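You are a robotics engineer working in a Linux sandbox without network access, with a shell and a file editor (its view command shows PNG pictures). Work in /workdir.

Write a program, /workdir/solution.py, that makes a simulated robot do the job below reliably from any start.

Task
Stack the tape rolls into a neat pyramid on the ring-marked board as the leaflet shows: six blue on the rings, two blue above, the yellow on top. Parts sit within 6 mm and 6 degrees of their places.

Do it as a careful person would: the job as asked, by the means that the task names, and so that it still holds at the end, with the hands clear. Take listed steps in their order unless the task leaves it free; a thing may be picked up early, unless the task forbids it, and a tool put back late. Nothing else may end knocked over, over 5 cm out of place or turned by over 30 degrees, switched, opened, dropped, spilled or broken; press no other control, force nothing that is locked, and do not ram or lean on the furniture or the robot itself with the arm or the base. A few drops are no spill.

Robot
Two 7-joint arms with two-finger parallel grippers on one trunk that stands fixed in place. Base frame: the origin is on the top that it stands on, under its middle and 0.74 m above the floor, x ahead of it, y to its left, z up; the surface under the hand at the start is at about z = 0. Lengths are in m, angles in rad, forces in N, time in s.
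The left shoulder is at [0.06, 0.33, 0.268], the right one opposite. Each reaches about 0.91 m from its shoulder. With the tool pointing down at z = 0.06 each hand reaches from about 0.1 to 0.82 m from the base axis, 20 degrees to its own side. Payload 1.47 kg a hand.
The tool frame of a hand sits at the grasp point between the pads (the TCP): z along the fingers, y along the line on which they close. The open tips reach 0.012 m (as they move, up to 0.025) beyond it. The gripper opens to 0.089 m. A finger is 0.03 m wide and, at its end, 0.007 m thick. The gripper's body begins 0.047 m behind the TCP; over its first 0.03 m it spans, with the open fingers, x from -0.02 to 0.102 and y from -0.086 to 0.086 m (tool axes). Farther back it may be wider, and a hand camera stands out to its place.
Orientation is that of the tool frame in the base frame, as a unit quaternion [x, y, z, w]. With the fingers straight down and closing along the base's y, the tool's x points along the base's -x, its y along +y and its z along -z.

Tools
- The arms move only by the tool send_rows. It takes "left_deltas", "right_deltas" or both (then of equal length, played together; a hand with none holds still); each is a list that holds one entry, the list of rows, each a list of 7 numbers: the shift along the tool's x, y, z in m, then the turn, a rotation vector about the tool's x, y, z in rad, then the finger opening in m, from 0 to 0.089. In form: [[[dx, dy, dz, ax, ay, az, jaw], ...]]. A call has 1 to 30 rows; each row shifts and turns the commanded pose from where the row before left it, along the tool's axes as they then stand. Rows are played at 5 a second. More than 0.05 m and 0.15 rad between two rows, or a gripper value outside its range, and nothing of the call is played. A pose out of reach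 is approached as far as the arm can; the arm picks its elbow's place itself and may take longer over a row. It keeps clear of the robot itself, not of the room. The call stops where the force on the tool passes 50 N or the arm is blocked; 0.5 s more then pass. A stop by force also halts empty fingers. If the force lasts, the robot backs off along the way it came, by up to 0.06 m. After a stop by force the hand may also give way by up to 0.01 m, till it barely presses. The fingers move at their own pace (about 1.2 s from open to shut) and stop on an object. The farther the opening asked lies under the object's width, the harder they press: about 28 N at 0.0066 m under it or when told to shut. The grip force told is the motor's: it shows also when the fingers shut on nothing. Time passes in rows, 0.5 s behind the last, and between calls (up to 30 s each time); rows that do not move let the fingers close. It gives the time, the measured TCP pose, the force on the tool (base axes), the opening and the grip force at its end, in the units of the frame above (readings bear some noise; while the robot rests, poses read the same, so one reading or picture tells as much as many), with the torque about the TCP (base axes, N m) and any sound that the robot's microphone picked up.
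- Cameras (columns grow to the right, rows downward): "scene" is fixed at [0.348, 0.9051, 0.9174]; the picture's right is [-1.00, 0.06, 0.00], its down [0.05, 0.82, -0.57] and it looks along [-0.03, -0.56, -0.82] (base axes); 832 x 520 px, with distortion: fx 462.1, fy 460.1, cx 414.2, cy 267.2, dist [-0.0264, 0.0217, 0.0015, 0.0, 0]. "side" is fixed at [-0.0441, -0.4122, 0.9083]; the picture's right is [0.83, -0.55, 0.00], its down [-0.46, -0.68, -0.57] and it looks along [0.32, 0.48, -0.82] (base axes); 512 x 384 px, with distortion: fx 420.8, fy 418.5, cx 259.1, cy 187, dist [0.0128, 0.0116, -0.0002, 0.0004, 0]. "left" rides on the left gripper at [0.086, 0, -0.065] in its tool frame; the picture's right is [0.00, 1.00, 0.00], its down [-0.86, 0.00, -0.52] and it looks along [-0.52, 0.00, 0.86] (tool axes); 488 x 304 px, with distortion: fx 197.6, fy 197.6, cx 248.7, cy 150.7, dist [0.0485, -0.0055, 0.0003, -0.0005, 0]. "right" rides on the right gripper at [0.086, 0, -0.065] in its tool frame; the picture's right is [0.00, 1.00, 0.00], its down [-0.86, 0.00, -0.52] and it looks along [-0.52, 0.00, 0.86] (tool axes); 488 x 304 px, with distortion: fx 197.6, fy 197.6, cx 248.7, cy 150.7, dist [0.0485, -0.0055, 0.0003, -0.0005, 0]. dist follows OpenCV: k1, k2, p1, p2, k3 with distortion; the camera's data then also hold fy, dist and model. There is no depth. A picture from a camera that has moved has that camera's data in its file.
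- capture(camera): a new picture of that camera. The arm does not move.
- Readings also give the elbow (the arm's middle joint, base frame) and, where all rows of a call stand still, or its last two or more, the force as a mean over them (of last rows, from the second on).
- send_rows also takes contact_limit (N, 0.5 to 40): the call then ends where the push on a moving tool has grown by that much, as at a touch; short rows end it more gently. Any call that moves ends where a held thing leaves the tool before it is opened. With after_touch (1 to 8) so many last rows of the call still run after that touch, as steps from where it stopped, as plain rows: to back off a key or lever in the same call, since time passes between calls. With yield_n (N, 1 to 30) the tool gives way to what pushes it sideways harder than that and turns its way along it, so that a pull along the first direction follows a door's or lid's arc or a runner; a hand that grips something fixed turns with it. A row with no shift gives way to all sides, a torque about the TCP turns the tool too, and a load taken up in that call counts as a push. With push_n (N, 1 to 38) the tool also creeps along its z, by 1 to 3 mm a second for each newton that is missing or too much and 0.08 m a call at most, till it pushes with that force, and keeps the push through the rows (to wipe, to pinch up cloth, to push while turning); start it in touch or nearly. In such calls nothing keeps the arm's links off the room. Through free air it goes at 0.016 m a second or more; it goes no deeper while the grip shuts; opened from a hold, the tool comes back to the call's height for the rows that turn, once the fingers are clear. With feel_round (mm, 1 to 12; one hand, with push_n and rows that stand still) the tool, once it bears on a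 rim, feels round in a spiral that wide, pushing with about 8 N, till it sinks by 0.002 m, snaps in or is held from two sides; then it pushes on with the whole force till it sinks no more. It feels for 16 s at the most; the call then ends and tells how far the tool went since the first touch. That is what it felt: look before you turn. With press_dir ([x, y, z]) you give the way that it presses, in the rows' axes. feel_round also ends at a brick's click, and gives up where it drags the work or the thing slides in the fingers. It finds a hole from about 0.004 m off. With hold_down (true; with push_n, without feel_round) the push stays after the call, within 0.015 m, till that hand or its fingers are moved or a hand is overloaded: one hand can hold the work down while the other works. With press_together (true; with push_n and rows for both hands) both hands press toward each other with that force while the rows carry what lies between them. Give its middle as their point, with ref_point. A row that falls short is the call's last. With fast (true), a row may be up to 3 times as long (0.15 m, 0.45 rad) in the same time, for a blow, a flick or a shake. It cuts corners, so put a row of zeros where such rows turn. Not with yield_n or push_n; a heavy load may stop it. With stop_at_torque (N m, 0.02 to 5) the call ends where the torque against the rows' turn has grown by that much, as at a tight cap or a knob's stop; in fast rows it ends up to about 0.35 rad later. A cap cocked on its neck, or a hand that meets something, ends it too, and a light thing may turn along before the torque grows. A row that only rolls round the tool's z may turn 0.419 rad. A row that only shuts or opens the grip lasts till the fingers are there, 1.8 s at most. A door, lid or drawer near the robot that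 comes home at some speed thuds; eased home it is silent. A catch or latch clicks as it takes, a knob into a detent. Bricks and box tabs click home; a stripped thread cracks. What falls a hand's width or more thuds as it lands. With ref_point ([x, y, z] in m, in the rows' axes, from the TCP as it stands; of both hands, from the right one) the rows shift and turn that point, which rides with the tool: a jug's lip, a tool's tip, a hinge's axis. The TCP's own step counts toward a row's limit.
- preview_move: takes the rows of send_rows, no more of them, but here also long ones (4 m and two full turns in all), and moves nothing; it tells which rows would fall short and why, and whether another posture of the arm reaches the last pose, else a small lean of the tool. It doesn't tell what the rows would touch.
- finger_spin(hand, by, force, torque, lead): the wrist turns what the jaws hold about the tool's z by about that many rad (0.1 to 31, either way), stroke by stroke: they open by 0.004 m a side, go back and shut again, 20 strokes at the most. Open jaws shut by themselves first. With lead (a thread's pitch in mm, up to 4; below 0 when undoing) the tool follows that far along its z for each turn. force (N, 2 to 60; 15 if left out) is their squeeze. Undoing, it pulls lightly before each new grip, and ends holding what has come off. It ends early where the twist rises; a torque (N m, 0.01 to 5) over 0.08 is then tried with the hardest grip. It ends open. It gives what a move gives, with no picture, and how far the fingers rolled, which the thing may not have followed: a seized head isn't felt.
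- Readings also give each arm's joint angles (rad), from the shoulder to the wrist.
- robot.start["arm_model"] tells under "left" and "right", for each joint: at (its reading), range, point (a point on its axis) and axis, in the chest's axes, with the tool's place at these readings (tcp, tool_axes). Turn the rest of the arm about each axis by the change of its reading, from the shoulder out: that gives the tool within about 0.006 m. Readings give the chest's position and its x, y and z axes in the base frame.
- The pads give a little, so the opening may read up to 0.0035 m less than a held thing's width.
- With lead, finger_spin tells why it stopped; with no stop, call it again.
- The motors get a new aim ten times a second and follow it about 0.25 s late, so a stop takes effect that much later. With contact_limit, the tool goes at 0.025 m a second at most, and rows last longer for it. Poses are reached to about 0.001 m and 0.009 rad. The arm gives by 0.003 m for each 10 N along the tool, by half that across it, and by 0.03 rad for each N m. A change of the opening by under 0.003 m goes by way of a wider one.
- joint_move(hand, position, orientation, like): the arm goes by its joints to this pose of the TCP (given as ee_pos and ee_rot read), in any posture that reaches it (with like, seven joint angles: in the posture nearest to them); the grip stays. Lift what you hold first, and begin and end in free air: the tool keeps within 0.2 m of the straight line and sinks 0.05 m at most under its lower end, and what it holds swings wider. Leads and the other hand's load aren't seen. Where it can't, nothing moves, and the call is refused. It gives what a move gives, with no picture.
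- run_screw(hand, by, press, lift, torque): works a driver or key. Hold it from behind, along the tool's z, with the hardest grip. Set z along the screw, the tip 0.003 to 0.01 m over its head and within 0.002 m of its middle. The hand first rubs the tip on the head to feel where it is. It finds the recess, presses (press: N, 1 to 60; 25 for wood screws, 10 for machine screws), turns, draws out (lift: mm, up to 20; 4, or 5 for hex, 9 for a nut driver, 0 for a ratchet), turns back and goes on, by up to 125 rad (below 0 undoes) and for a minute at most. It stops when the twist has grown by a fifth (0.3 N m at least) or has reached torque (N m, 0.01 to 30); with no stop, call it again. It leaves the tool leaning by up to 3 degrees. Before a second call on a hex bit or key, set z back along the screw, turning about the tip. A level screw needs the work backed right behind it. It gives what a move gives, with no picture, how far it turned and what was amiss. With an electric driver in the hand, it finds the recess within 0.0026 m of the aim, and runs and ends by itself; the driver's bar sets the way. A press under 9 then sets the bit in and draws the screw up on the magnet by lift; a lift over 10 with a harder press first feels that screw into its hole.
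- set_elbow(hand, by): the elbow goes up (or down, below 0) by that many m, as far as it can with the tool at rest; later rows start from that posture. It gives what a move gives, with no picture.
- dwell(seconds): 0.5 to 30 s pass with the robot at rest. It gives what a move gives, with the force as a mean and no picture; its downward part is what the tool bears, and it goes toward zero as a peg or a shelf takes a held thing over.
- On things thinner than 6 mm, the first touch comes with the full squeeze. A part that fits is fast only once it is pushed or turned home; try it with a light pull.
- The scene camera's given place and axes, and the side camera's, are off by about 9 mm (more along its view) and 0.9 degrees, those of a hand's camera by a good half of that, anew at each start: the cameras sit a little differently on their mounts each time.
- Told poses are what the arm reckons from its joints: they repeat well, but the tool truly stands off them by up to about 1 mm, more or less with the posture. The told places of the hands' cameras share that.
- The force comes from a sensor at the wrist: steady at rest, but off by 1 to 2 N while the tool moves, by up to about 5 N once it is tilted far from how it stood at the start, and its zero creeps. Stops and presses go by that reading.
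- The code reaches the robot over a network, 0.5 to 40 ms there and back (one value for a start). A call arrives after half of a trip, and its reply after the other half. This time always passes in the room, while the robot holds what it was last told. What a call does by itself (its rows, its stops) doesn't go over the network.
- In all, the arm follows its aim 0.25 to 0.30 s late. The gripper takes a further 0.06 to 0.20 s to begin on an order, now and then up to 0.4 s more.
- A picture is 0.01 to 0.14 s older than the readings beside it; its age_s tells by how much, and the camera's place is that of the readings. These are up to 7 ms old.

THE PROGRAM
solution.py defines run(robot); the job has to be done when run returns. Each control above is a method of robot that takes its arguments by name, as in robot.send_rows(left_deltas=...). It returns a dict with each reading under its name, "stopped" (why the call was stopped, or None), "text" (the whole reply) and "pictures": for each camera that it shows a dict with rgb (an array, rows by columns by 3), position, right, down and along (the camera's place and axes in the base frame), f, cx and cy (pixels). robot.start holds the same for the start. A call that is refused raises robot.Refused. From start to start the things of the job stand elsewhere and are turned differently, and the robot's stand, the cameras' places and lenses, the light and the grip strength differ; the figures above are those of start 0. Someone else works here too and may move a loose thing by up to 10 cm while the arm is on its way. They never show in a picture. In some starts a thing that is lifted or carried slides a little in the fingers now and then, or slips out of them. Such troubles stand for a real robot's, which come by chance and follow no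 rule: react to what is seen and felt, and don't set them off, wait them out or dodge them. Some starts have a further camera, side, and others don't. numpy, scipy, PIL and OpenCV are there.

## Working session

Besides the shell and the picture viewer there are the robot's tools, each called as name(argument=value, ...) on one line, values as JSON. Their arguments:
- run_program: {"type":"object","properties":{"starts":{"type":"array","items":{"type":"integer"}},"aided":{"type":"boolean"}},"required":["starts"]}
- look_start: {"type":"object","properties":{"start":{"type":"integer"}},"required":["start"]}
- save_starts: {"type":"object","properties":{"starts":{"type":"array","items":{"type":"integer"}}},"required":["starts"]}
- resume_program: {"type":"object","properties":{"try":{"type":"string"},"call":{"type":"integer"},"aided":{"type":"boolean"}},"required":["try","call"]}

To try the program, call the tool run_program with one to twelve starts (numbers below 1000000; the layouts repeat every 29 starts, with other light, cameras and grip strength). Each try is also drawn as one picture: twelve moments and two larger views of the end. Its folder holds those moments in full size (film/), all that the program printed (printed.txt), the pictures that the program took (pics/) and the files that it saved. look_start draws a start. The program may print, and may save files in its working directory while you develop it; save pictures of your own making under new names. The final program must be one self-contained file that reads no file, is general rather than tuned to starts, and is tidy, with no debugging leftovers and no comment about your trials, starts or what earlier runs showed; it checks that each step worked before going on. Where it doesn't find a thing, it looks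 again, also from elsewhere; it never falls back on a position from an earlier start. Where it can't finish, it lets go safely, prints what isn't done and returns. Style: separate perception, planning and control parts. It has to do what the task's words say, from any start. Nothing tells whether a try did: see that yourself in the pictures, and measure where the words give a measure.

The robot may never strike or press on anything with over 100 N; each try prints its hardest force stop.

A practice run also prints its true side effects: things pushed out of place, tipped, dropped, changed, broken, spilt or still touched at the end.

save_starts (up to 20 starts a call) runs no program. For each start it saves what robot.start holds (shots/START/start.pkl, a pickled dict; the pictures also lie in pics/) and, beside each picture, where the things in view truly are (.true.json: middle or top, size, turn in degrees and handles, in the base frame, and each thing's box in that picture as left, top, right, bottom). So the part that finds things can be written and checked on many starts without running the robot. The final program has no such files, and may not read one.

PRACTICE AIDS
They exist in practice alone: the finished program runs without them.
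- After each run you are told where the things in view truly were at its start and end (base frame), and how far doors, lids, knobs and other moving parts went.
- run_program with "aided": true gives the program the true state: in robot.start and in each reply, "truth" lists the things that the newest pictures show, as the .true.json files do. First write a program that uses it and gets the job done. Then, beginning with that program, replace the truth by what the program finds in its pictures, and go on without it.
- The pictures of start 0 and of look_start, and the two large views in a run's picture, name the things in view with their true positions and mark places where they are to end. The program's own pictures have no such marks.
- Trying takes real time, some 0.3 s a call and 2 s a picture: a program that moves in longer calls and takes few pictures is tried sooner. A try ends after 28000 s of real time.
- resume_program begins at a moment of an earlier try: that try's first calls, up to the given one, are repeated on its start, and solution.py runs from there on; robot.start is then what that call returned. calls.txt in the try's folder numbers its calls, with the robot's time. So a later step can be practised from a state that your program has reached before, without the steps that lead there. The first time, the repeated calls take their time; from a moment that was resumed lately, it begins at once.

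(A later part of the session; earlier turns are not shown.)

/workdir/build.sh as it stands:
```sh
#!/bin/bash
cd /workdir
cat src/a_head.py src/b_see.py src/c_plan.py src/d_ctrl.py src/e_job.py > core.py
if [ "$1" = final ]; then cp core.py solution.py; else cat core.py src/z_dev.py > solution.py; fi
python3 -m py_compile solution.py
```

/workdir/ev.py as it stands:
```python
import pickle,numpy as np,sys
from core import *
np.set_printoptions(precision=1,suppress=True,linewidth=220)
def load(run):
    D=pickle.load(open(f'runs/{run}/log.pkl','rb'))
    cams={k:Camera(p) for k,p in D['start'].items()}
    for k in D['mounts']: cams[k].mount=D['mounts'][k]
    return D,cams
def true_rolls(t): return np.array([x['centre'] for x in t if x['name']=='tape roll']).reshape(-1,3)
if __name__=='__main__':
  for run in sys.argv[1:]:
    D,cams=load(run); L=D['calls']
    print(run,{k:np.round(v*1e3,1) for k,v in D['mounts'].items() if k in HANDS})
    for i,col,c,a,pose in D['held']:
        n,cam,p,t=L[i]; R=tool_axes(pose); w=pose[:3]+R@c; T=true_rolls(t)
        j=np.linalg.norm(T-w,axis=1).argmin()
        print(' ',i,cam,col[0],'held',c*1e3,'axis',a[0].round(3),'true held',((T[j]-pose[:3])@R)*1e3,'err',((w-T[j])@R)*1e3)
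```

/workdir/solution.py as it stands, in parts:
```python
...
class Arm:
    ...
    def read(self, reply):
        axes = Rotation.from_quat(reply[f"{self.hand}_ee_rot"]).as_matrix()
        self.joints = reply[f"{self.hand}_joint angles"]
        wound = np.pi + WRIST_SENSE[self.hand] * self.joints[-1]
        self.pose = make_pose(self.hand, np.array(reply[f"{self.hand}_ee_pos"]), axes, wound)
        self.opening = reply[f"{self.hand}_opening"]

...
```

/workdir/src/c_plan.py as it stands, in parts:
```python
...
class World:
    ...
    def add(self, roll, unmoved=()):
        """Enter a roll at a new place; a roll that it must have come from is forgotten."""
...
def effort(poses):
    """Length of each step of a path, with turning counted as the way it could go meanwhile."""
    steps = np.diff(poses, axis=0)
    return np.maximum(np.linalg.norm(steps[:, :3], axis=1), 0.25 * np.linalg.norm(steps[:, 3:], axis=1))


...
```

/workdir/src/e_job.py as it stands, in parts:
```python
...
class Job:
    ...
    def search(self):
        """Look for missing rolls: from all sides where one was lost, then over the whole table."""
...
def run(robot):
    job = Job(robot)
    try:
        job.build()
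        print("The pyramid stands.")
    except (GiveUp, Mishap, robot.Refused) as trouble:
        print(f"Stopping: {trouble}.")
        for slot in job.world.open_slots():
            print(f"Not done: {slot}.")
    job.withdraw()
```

run_program(starts=[19,20,21,22,23,24], aided=true)

```text
start 19: the program ran to its end; ended at 477 s after 272 calls; force stops 0; side effects: none; picture: runs/024_start19/film.png
truly, at the start (base frame, m): ring-marked board middle [0.337, 0.15, 0.009], turned -90.0 degrees; tape roll middle [0.183, 0.405, 0.025], turned -174.0 degrees; tape roll middle [0.232, -0.121, 0.025], turned -12.0 degrees; tape roll middle [0.157, 0.577, 0.025], turned -136.0 degrees; tape roll middle [0.234, -0.333, 0.025], turned -12.0 degrees; tape roll middle [0.322, 0.448, 0.025], turned 97.0 degrees; tape roll middle [0.381, -0.13, 0.025], turned 162.0 degrees; tape roll middle [0.539, 0.603, 0.025], turned 46.0 degrees; tape roll middle [0.568, -0.133, 0.025], turned -119.0 degrees; tape roll middle [0.388, -0.31, 0.025], turned -175.0 degrees; leaflet middle [0.645, 0.174, 0.133], turned -88.0 degrees
truly, at the end (base frame, m): ring-marked board middle [0.337, 0.15, 0.009], turned -90.0 degrees; tape roll middle [0.336, 0.203, 0.093], turned 124.0 degrees; tape roll middle [0.287, 0.048, 0.043], turned 67.0 degrees; tape roll middle [0.284, 0.253, 0.043], turned 121.0 degrees; tape roll middle [0.337, 0.101, 0.093], turned -8.0 degrees; tape roll middle [0.387, 0.152, 0.043], turned 48.0 degrees; tape roll middle [0.286, 0.15, 0.043], turned -13.0 degrees; tape roll middle [0.387, 0.254, 0.043], turned -11.0 degrees; tape roll middle [0.389, 0.049, 0.043], turned -94.0 degrees; tape roll middle [0.335, 0.15, 0.143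], turned 154.0 degrees; clamp disc middle [0.37, -0.84, 0.007], turned -90.0 degrees; filter wheel middle [0.37, -0.975, 0.009], turned -65.0 degrees
[185] FAULT drop at [0.3847, 0.2951, 0.1315] 0.0 None
[269] The pyramid stands.

start 20: the program ran to its end; ended at 555 s after 311 calls; force stops 0; side effects: none; picture: runs/024_start20/film.png
truly, at the start (base frame, m): ring-marked board middle [0.321, 0.168, 0.009], turned -179.0 degrees; tape roll middle [0.192, 0.416, 0.025], turned 104.0 degrees; tape roll middle [0.249, -0.062, 0.025], turned -27.0 degrees; tape roll middle [0.203, 0.571, 0.025], turned 93.0 degrees; tape roll middle [0.227, -0.248, 0.025], turned 76.0 degrees; tape roll middle [0.356, 0.444, 0.025], turned 17.0 degrees; tape roll middle [0.399, -0.047, 0.025], turned 144.0 degrees; tape roll middle [0.396, 0.648, 0.025], turned -117.0 degrees; tape roll middle [0.584, -0.071, 0.025], turned -117.0 degrees; tape roll middle [0.432, -0.203, 0.025], turned 173.0 degrees; leaflet middle [0.646, 0.227, 0.133], turned -92.0 degrees
truly, at the end (base frame, m): ring-marked board middle [0.321, 0.168, 0.009], turned -179.0 degrees; tape roll middle [0.269, 0.168, 0.093], turned 23.0 degrees; tape roll middle [0.218, 0.218, 0.043], turned 91.0 degrees; tape roll middle [0.32, 0.22, 0.043], turned 26.0 degrees; tape roll middle [0.219, 0.117, 0.043], turned 39.0 degrees; tape roll middle [0.372, 0.17, 0.093], turned -61.0 degrees; tape roll middle [0.423, 0.12, 0.043], turned 158.0 degrees; tape roll middle [0.422, 0.221, 0.043], turned 170.0 degrees; tape roll middle [0.322, 0.118, 0.043], turned -72.0 degrees; tape roll middle [0.322, 0.169, 0.143], turned -116.0 degrees; clamp disc middle [0.37, -0.79, 0.007], turned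 -90.0 degrees; filter wheel middle [0.37, -0.925, 0.009], turned -65.0 degrees
[130] FAULT drop at [0.278, 0.0321, 0.1478] 0.0 None
[204] FAULT drop at [0.4713, 0.4357, 0.1211] 0.0 None
[257] FAULT drop at [0.4342, 0.3169, 0.1446] 0.0 None
[309] The pyramid stands.

start 21: the program ran to its end; ended at 518 s after 296 calls; force stops 0; side effects: none; picture: runs/024_start21/film.png
truly, at the start (base frame, m): ring-marked board middle [0.355, 0.2, 0.009], turned -90.0 degrees; tape roll middle [0.236, 0.449, 0.025], turned 6.0 degrees; tape roll middle [0.265, -0.083, 0.025], turned -23.0 degrees; tape roll middle [0.235, 0.636, 0.025], turned 179.0 degrees; tape roll middle [0.283, -0.243, 0.025], turned -125.0 degrees; tape roll middle [0.44, 0.484, 0.025], turned 173.0 degrees; tape roll middle [0.419, -0.069, 0.025], turned 133.0 degrees; tape roll middle [0.423, 0.665, 0.025], turned -157.0 degrees; tape roll middle [0.594, -0.104, 0.025], turned -29.0 degrees; tape roll middle [0.555, -0.271, 0.025], turned -44.0 degrees; leaflet middle [0.629, 0.24, 0.133], turned -91.0 degrees
truly, at the end (base frame, m): ring-marked board middle [0.355, 0.2, 0.009], turned -90.0 degrees; tape roll middle [0.355, 0.251, 0.093], turned -43.0 degrees; tape roll middle [0.304, 0.2, 0.043], turned 26.0 degrees; tape roll middle [0.304, 0.303, 0.043], turned 147.0 degrees; tape roll middle [0.305, 0.098, 0.043], turned 18.0 degrees; tape roll middle [0.406, 0.2, 0.043], turned -177.0 degrees; tape roll middle [0.356, 0.149, 0.093], turned 148.0 degrees; tape roll middle [0.406, 0.303, 0.043], turned 147.0 degrees; tape roll middle [0.406, 0.098, 0.043], turned -14.0 degrees; tape roll middle [0.356, 0.199, 0.143], turned 98.0 degrees; clamp disc middle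 [0.37, -0.79, 0.007], turned -90.0 degrees; filter wheel middle [0.37, -0.925, 0.009], turned -65.0 degrees
[128] FAULT drop at [0.3199, 0.3395, 0.1208] 0.0 None
[143] FAULT drop at [0.3257, 0.352, 0.1373] 0.0 None
[256] FAULT drop at [0.4881, -0.0728, 0.1702] 0.0 None
[294] The pyramid stands.

start 22: the program ran to its end; ended at 526 s after 295 calls; force stops 0; side effects: none; picture: runs/024_start22/film.png
truly, at the start (base frame, m): ring-marked board middle [0.331, 0.192, 0.009], turned 179.0 degrees; tape roll middle [0.212, 0.405, 0.025], turned -111.0 degrees; tape roll middle [0.276, -0.035, 0.025], turned -53.0 degrees; tape roll middle [0.292, 0.652, 0.025], turned 24.0 degrees; tape roll middle [0.271, -0.224, 0.025], turned -3.0 degrees; tape roll middle [0.363, 0.434, 0.025], turned 94.0 degrees; tape roll middle [0.43, -0.016, 0.025], turned -10.0 degrees; tape roll middle [0.551, 0.557, 0.025], turned 165.0 degrees; tape roll middle [0.625, -0.066, 0.025], turned 28.0 degrees; tape roll middle [0.405, -0.226, 0.025], turned 126.0 degrees; leaflet middle [0.652, 0.247, 0.133], turned -92.0 degrees
truly, at the end (base frame, m): ring-marked board middle [0.331, 0.192, 0.009], turned 179.0 degrees; tape roll middle [0.28, 0.194, 0.093], turned 177.0 degrees; tape roll middle [0.23, 0.246, 0.043], turned 180.0 degrees; tape roll middle [0.331, 0.244, 0.043], turned 99.0 degrees; tape roll middle [0.229, 0.145, 0.043], turned 176.0 degrees; tape roll middle [0.381, 0.191, 0.093], turned 11.0 degrees; tape roll middle [0.431, 0.14, 0.043], turned 31.0 degrees; tape roll middle [0.434, 0.242, 0.043], turned 76.0 degrees; tape roll middle [0.33, 0.142, 0.043], turned 61.0 degrees; tape roll middle [0.331, 0.194, 0.143], turned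 110.0 degrees; clamp disc middle [0.37, -0.79, 0.007], turned -90.0 degrees; filter wheel middle [0.37, -0.925, 0.009], turned -65.0 degrees
[227] FAULT drop at [0.3587, 0.1002, 0.2022] 0.0 None
[249] FAULT drop at [0.3474, 0.0587, 0.1714] 0.0 None
[293] The pyramid stands.

start 23: the program ran to its end; ended at 563 s after 327 calls; force stops 0; side effects: none; picture: runs/024_start23/film.png
truly, at the start (base frame, m): ring-marked board middle [0.401, 0.16, 0.009], turned -89.0 degrees; tape roll middle [0.343, 0.419, 0.025], turned -83.0 degrees; tape roll middle [0.413, -0.131, 0.025], turned -24.0 degrees; tape roll middle [0.174, 0.489, 0.025], turned 30.0 degrees; tape roll middle [0.259, -0.204, 0.025], turned 53.0 degrees; tape roll middle [0.501, 0.465, 0.025], turned 176.0 degrees; tape roll middle [0.628, -0.233, 0.025], turned -151.0 degrees; tape roll middle [0.381, 0.623, 0.025], turned -88.0 degrees; tape roll middle [0.574, -0.102, 0.025], turned -93.0 degrees; tape roll middle [0.412, -0.331, 0.025], turned 179.0 degrees; leaflet middle [0.664, 0.177, 0.133], turned -89.0 degrees
truly, at the end (base frame, m): ring-marked board middle [0.401, 0.16, 0.009], turned -89.0 degrees; tape roll middle [0.401, 0.21, 0.093], turned -114.0 degrees; tape roll middle [0.452, 0.159, 0.043], turned 10.0 degrees; tape roll middle [0.35, 0.159, 0.043], turned -167.0 degrees; tape roll middle [0.35, 0.057, 0.043], turned 138.0 degrees; tape roll middle [0.452, 0.262, 0.043], turned 134.0 degrees; tape roll middle [0.452, 0.058, 0.043], turned -116.0 degrees; tape roll middle [0.349, 0.262, 0.043], turned -116.0 degrees; tape roll middle [0.402, 0.108, 0.093], turned -71.0 degrees; tape roll middle [0.401, 0.16, 0.143], turned -142.0 degrees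; clamp disc middle [0.37, -0.84, 0.007], turned -90.0 degrees; filter wheel middle [0.37, -0.975, 0.009], turned -65.0 degrees
[144] FAULT drop at [0.3635, 0.2987, 0.1217] 0.0 None
[200] FAULT drop at [0.39, 0.0682, 0.1714] 0.0 None
[255] FAULT drop at [0.4282, 0.2175, 0.1643] 0.0 None
[274] The held roll's rim doesn't show; going by the grip and by touch.
[277] The held roll's rim doesn't show; going by the grip and by touch.
[325] The pyramid stands.

start 24: the program ran to its end; ended at 506 s after 285 calls; force stops 0; side effects: none; picture: runs/024_start24/film.png
truly, at the start (base frame, m): ring-marked board middle [0.329, 0.198, 0.009], turned -12.0 degrees; tape roll middle [0.263, 0.522, 0.025], turned 91.0 degrees; tape roll middle [0.135, -0.071, 0.025], turned 19.0 degrees; tape roll middle [0.122, 0.592, 0.025], turned 99.0 degrees; tape roll middle [0.287, -0.205, 0.025], turned -167.0 degrees; tape roll middle [0.428, 0.45, 0.025], turned -178.0 degrees; tape roll middle [0.367, -0.053, 0.025], turned 122.0 degrees; tape roll middle [0.521, 0.612, 0.025], turned 160.0 degrees; tape roll middle [0.661, -0.101, 0.025], turned -123.0 degrees; tape roll middle [0.519, -0.201, 0.025], turned 97.0 degrees; leaflet middle [0.658, 0.223, 0.133], turned -88.0 degrees
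truly, at the end (base frame, m): ring-marked board middle [0.329, 0.198, 0.009], turned -12.0 degrees; tape roll middle [0.339, 0.248, 0.043], turned 74.0 degrees; tape roll middle [0.218, 0.169, 0.043], turned -64.0 degrees; tape roll middle [0.279, 0.209, 0.093], turned -13.0 degrees; tape roll middle [0.319, 0.149, 0.043], turned 140.0 degrees; tape roll middle [0.379, 0.189, 0.093], turned -158.0 degrees; tape roll middle [0.239, 0.269, 0.043], turned 19.0 degrees; tape roll middle [0.44, 0.229, 0.043], turned 71.0 degrees; tape roll middle [0.418, 0.128, 0.043], turned -91.0 degrees; tape roll middle [0.329, 0.198, 0.143], turned 140.0 degrees; clamp disc middle [0.37, -0.79, 0.007], turned -90.0 degrees; filter wheel middle [0.37, -0.925, 0.009], turned -65.0 degrees
[199] FAULT drop at [0.4162, 0.2373, 0.1684] 0.0 None
[214] FAULT drop at [0.4353, 0.2812, 0.1874] 0.0 None
[252] FAULT drop at [0.3346, 0.1578, 0.2219] 0.0 None
[283] The pyramid stands.
```

look_start(start=0)

```text
t: 0.0
left_ee_pos: [0.4446, 0.1286, 0.2705]
left_ee_rot: [-0.001, 1.0, 0.0, 0.0]
left_wrist_force: [0.0, 0.0, 0.0]
left_moment: [0.0, 0.0, 0.0]
left_opening: 0.0888
left_grip_force: 0.1
left_joint angles: [0.836, -0.15, -0.332, 2.072, -0.051, 1.211, -2.615]
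left_elbow: [0.076, 0.338, 0.5651]
right_ee_pos: [0.4314, -0.1678, 0.2791]
right_ee_rot: [0.0, 1.0, 0.0, 0.0]
right_wrist_force: [0.0, 0.0, 0.0]
right_moment: [0.0, 0.0, 0.0]
right_opening: 0.0888
right_grip_force: 0.1
right_joint angles: [1.442, -0.415, -0.883, 2.138, -0.33, 1.292, -2.445]
right_elbow: [0.0892, -0.422, 0.5499]
chest position: [0.0002, 0.0, 0.268]
chest axes: [[1.0, 0.0004, 0.0], [-0.0004, 1.0, 0.0], [0.0, 0.0, 1.0]]
pictures: runs/025_start0/pics/000_scene.png, runs/025_start0/pics/000_right.png, runs/025_start0/pics/000_left.png, runs/025_start0/pics/000_side.png
```

```bash
cd /workdir && python3 ev9.py runs/016* runs/018_start{1,2,3,7,8} runs/021* runs/023* runs/024* 2>&1 | tail -12; python3 ev8.py runs/016* 2>&1 | tail; ls start0 start0/pics
```

```text
018_start7 max 3.7 mean [1.2 2. ] board L [0.7 0.9] R [1. 2.] dyaw 2.1
20 runs; rms 1.31 max per run pct [2.  2.3 3.7]
board err rms L,R,avg [np.float64(1.24), np.float64(1.1), np.float64(1.08)] mean [ 0.3 -0.1 -0.1  0.3]
run mean err rms 1.01 with avg board 1.05 with left board 1.27
016_start2001 [] []
016_start50004 [] ['@79 [ 0. 13.] e-1', '@82 [-0. 12.] e-0', '@127 [-0. 17.] e0', '@130 [-1. 16.] e1', '@178 [ 0. 16.] e1', '@181 [ 0. 16.] e1']
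016_start60005 [] ['@180 [-0. 17.] e-0', '@183 [-0. 17.] e-1', '@219 [ 0. 13.] e2']
start0:
pics

start0/pics:
000_left.json
000_left.png
000_right.json
000_right.png
000_scene.json
000_scene.png
000_side.json
000_side.png
```

View /workdir/runs/025_start0/pics/000_scene.png

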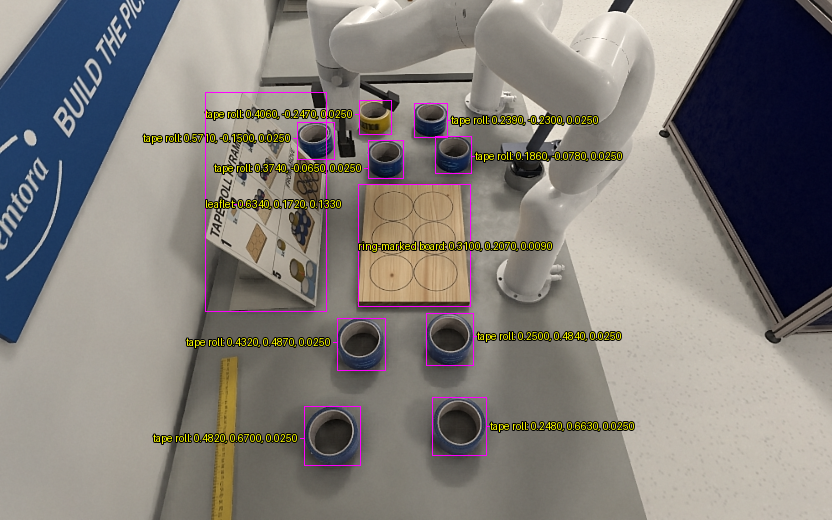

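```bash
cd /workdir && python3 - <<'E'
from ev import *
import cv2
D,cams=load('024_start24')
best=None
for k,(n,cam,p,t) in enumerate(D['calls'][:10]): print(k,cam,np.round(p['position'],2),end='; ')
E
ls view | head -40
```

```text
0 left [0.2 0.2 0.3]; 1 left [0.4 0.1 0.2]; 2 left [0.5 0.2 0.3]; 3 left [0.3 0.3 0.2]; 4 left [0.3 0.3 0.1]; 5 left [0.4 0.1 0.2]; 6 left [0.4 0.2 0.1]; 7 left [0.2 0.2 0.2]; 8 left [0.5 0.3 0.4]; 9 left [0.5 0.5 0.4]; a.png
b.png
c.png
```

```bash
cd /workdir && python3 - <<'E'
s=open('src/c_plan.py').read()
s=s.replace('''    return np.maximum(np.linalg.norm(steps[:, :3], axis=1), 0.25 * np.linalg.norm(steps[:, 3:], axis=1))''','''    shifts, turns = np.linalg.norm(steps[:, :3], axis=1), np.linalg.norm(steps[:, 3:], axis=1)
    return np.maximum(shifts, 0.27 * turns)''')
open('src/c_plan.py','w').write(s)
s=open('src/e_job.py').read()
s=s.replace('''    except (GiveUp, Mishap, robot.Refused) as trouble:
        print(f"Stopping: {trouble}.")''','''    except (GiveUp, Mishap, robot.Refused, ValueError, cv2.error) as trouble:
        print(f"Stopping: {trouble}.")''')
open('src/e_job.py','w').write(s)
E
./build.sh final; python3 - <<'E'
import ast,re,collections
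src=open('/workdir/solution.py').read(); tree=ast.parse(src)
names=collections.Counter(re.findall(r'\w+',src))
defs=set()
for n in ast.walk(tree):
    if isinstance(n,(ast.FunctionDef,ast.ClassDef)): defs.add(n.name)
    if isinstance(n,ast.Name) and isinstance(n.ctx,ast.Store): defs.add(n.id)
    if isinstance(n,ast.Attribute) and isinstance(n.ctx,ast.Store): defs.add(n.attr)
    if isinstance(n,ast.alias): defs.add((n.asname or n.name).split('.')[0])
print('once:',[d for d in defs if names[d]<2])
for f in ast.walk(tree):
    if isinstance(f,ast.FunctionDef):
        loads={n.id for n in ast.walk(f) if isinstance(n,ast.Name) and isinstance(n.ctx,ast.Load)}
        stores={n.id for n in ast.walk(f) if isinstance(n,ast.Name) and isinstance(n.ctx,ast.Store)}|{a.arg for a in f.args.args}
        u=stores-loads-{'_','self'}
        if u: print(f.name,u)
L=src.split('\n'); print(len(L),'lines; longest',max(map(len,L)),'over 100:',sum(len(l)>100 for l in L))
print([l.strip() for l in L if re.search(r'open\(|pickle|truth|start \d|trial|debug|TODO',l)])
print([ (i,l) for i,l in enumerate(L) if len(l)>104])
E
```

```text
once: ['run', '__str__']
1888 lines; longest 105 over 100: 27
[]
[(531, '        return Roll(colour, at_height(middle[:2] + 0.1 * values[:2], height), direction(values[2]), 0.01)'), (549, '        tape = (WARMTH_SIGN[colour] * view.warmth > 2.5 * LEAST_TINT[colour]) & ~covered(view, explained)')]
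```

```bash
cd /workdir && awk 'length>100 {print FILENAME": "$0}' src/[a-e]_*.py | sed 's#src/##'
```

```text
a_head.py:         return self.centre[2] - ROLL_HEIGHT / 2 * np.cos(self.tilt) - ROLL_RADIUS * np.sin(self.tilt)
b_see.py:                 key=lambda z: abs(z - rim[2]) + doubt * ((z in BOARD_LEVELS) != on_board(board, rim)))
b_see.py:         contours, links = cv2.findContours(tape.astype(np.uint8), cv2.RETR_CCOMP, cv2.CHAIN_APPROX_NONE)
b_see.py:     pixels, _ = view.project(np.vstack([edge + side * roll.axis * ROLL_HEIGHT / 2 for side in (-1, 1)]))
b_see.py:         return Roll(colour, at_height(middle[:2] + 0.1 * values[:2], height), direction(values[2]), 0.01)
b_see.py:         tape = (WARMTH_SIGN[colour] * view.warmth > 2.5 * LEAST_TINT[colour]) & ~covered(view, explained)
b_see.py:                  if seen.colour == roll.colour and np.linalg.norm(seen.rim - roll.rim) < 0.04), None)
b_see.py:     core, tape = (tcp + (rims + (CORE_RADIUS + side * 0.0012) * outward) @ axes.T for side in (-1, 1))
b_see.py:     """Per point of a grid on the board's plane, the share of a ring around it that is a dark line."""
b_see.py:     ring, inner = (np.abs(radii - radius) < 0.6 * step for radius in (RING_RADIUS, 0.7 * RING_RADIUS))
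b_see.py:     return cv2.dilate(cv2.filter2D(lines, -1, ring / ring.sum() - inner / inner.sum()), np.ones((2, 2)))
c_plan.py:         """The board now stands here; the rolls that were set on it are expected to have come along."""
c_plan.py:         return np.array([set_downs(self.world, hand, ideal_hold(colour, side), centre, rolls)[1].min()
c_plan.py:     """Clear poses with the wrist wound that far from which the camera sees the target, best first."""
c_plan.py:     poses = poses[(reach_margin(hand, poses) > 0.015) & (level_distance(poses, SHOULDERS[hand]) > 0.25)]
c_plan.py:         return self.free(resampled(path, np.linspace(0, 1, int(effort(path).sum() / 0.012) + 3))).all()
c_plan.py:         """Corners of the paths that rise, swing around the shoulder and sink, the shortest first."""
c_plan.py:             tops = [end if rise is None else np.r_[end[:2], highest + rise, end[3:]] for end in ends]
c_plan.py:         """Grow the tree's nearest branch toward the target; the branch, and whether it got there."""
d_ctrl.py:         return {f"{self.hand}_deltas": [np.c_[shifts, turns, np.full(len(shifts), self.jaw)].tolist()]}
e_job.py:         """Like head_for; where the arm's posture hinders it, it starts afresh from over the table."""
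e_job.py:             if self.try_travel(arm, viewpoints(self.world, arm.hand, middle, wound, height, sideways)):
e_job.py:         mount, board, agreeing = solve_mount(views, self.world.board, self.cameras[hand].mount, reaches)
e_job.py:             self.refine_leaflet(high + [View(self.robot.start["pictures"][hand], self.cameras[hand])])
e_job.py:         wounds = sorted((1.2, 2.5, 3.8, 5.1), key=lambda wound: abs(wound - winding(arm.hand, arm.aim)))
e_job.py:         return self.use(min(HANDS, key=lambda hand: max(level_distance(point, SHOULDERS[hand]), 0.55)
e_job.py:         """Bring the hand over the roll and measure it from there; returns the pose to grip it at."""
```

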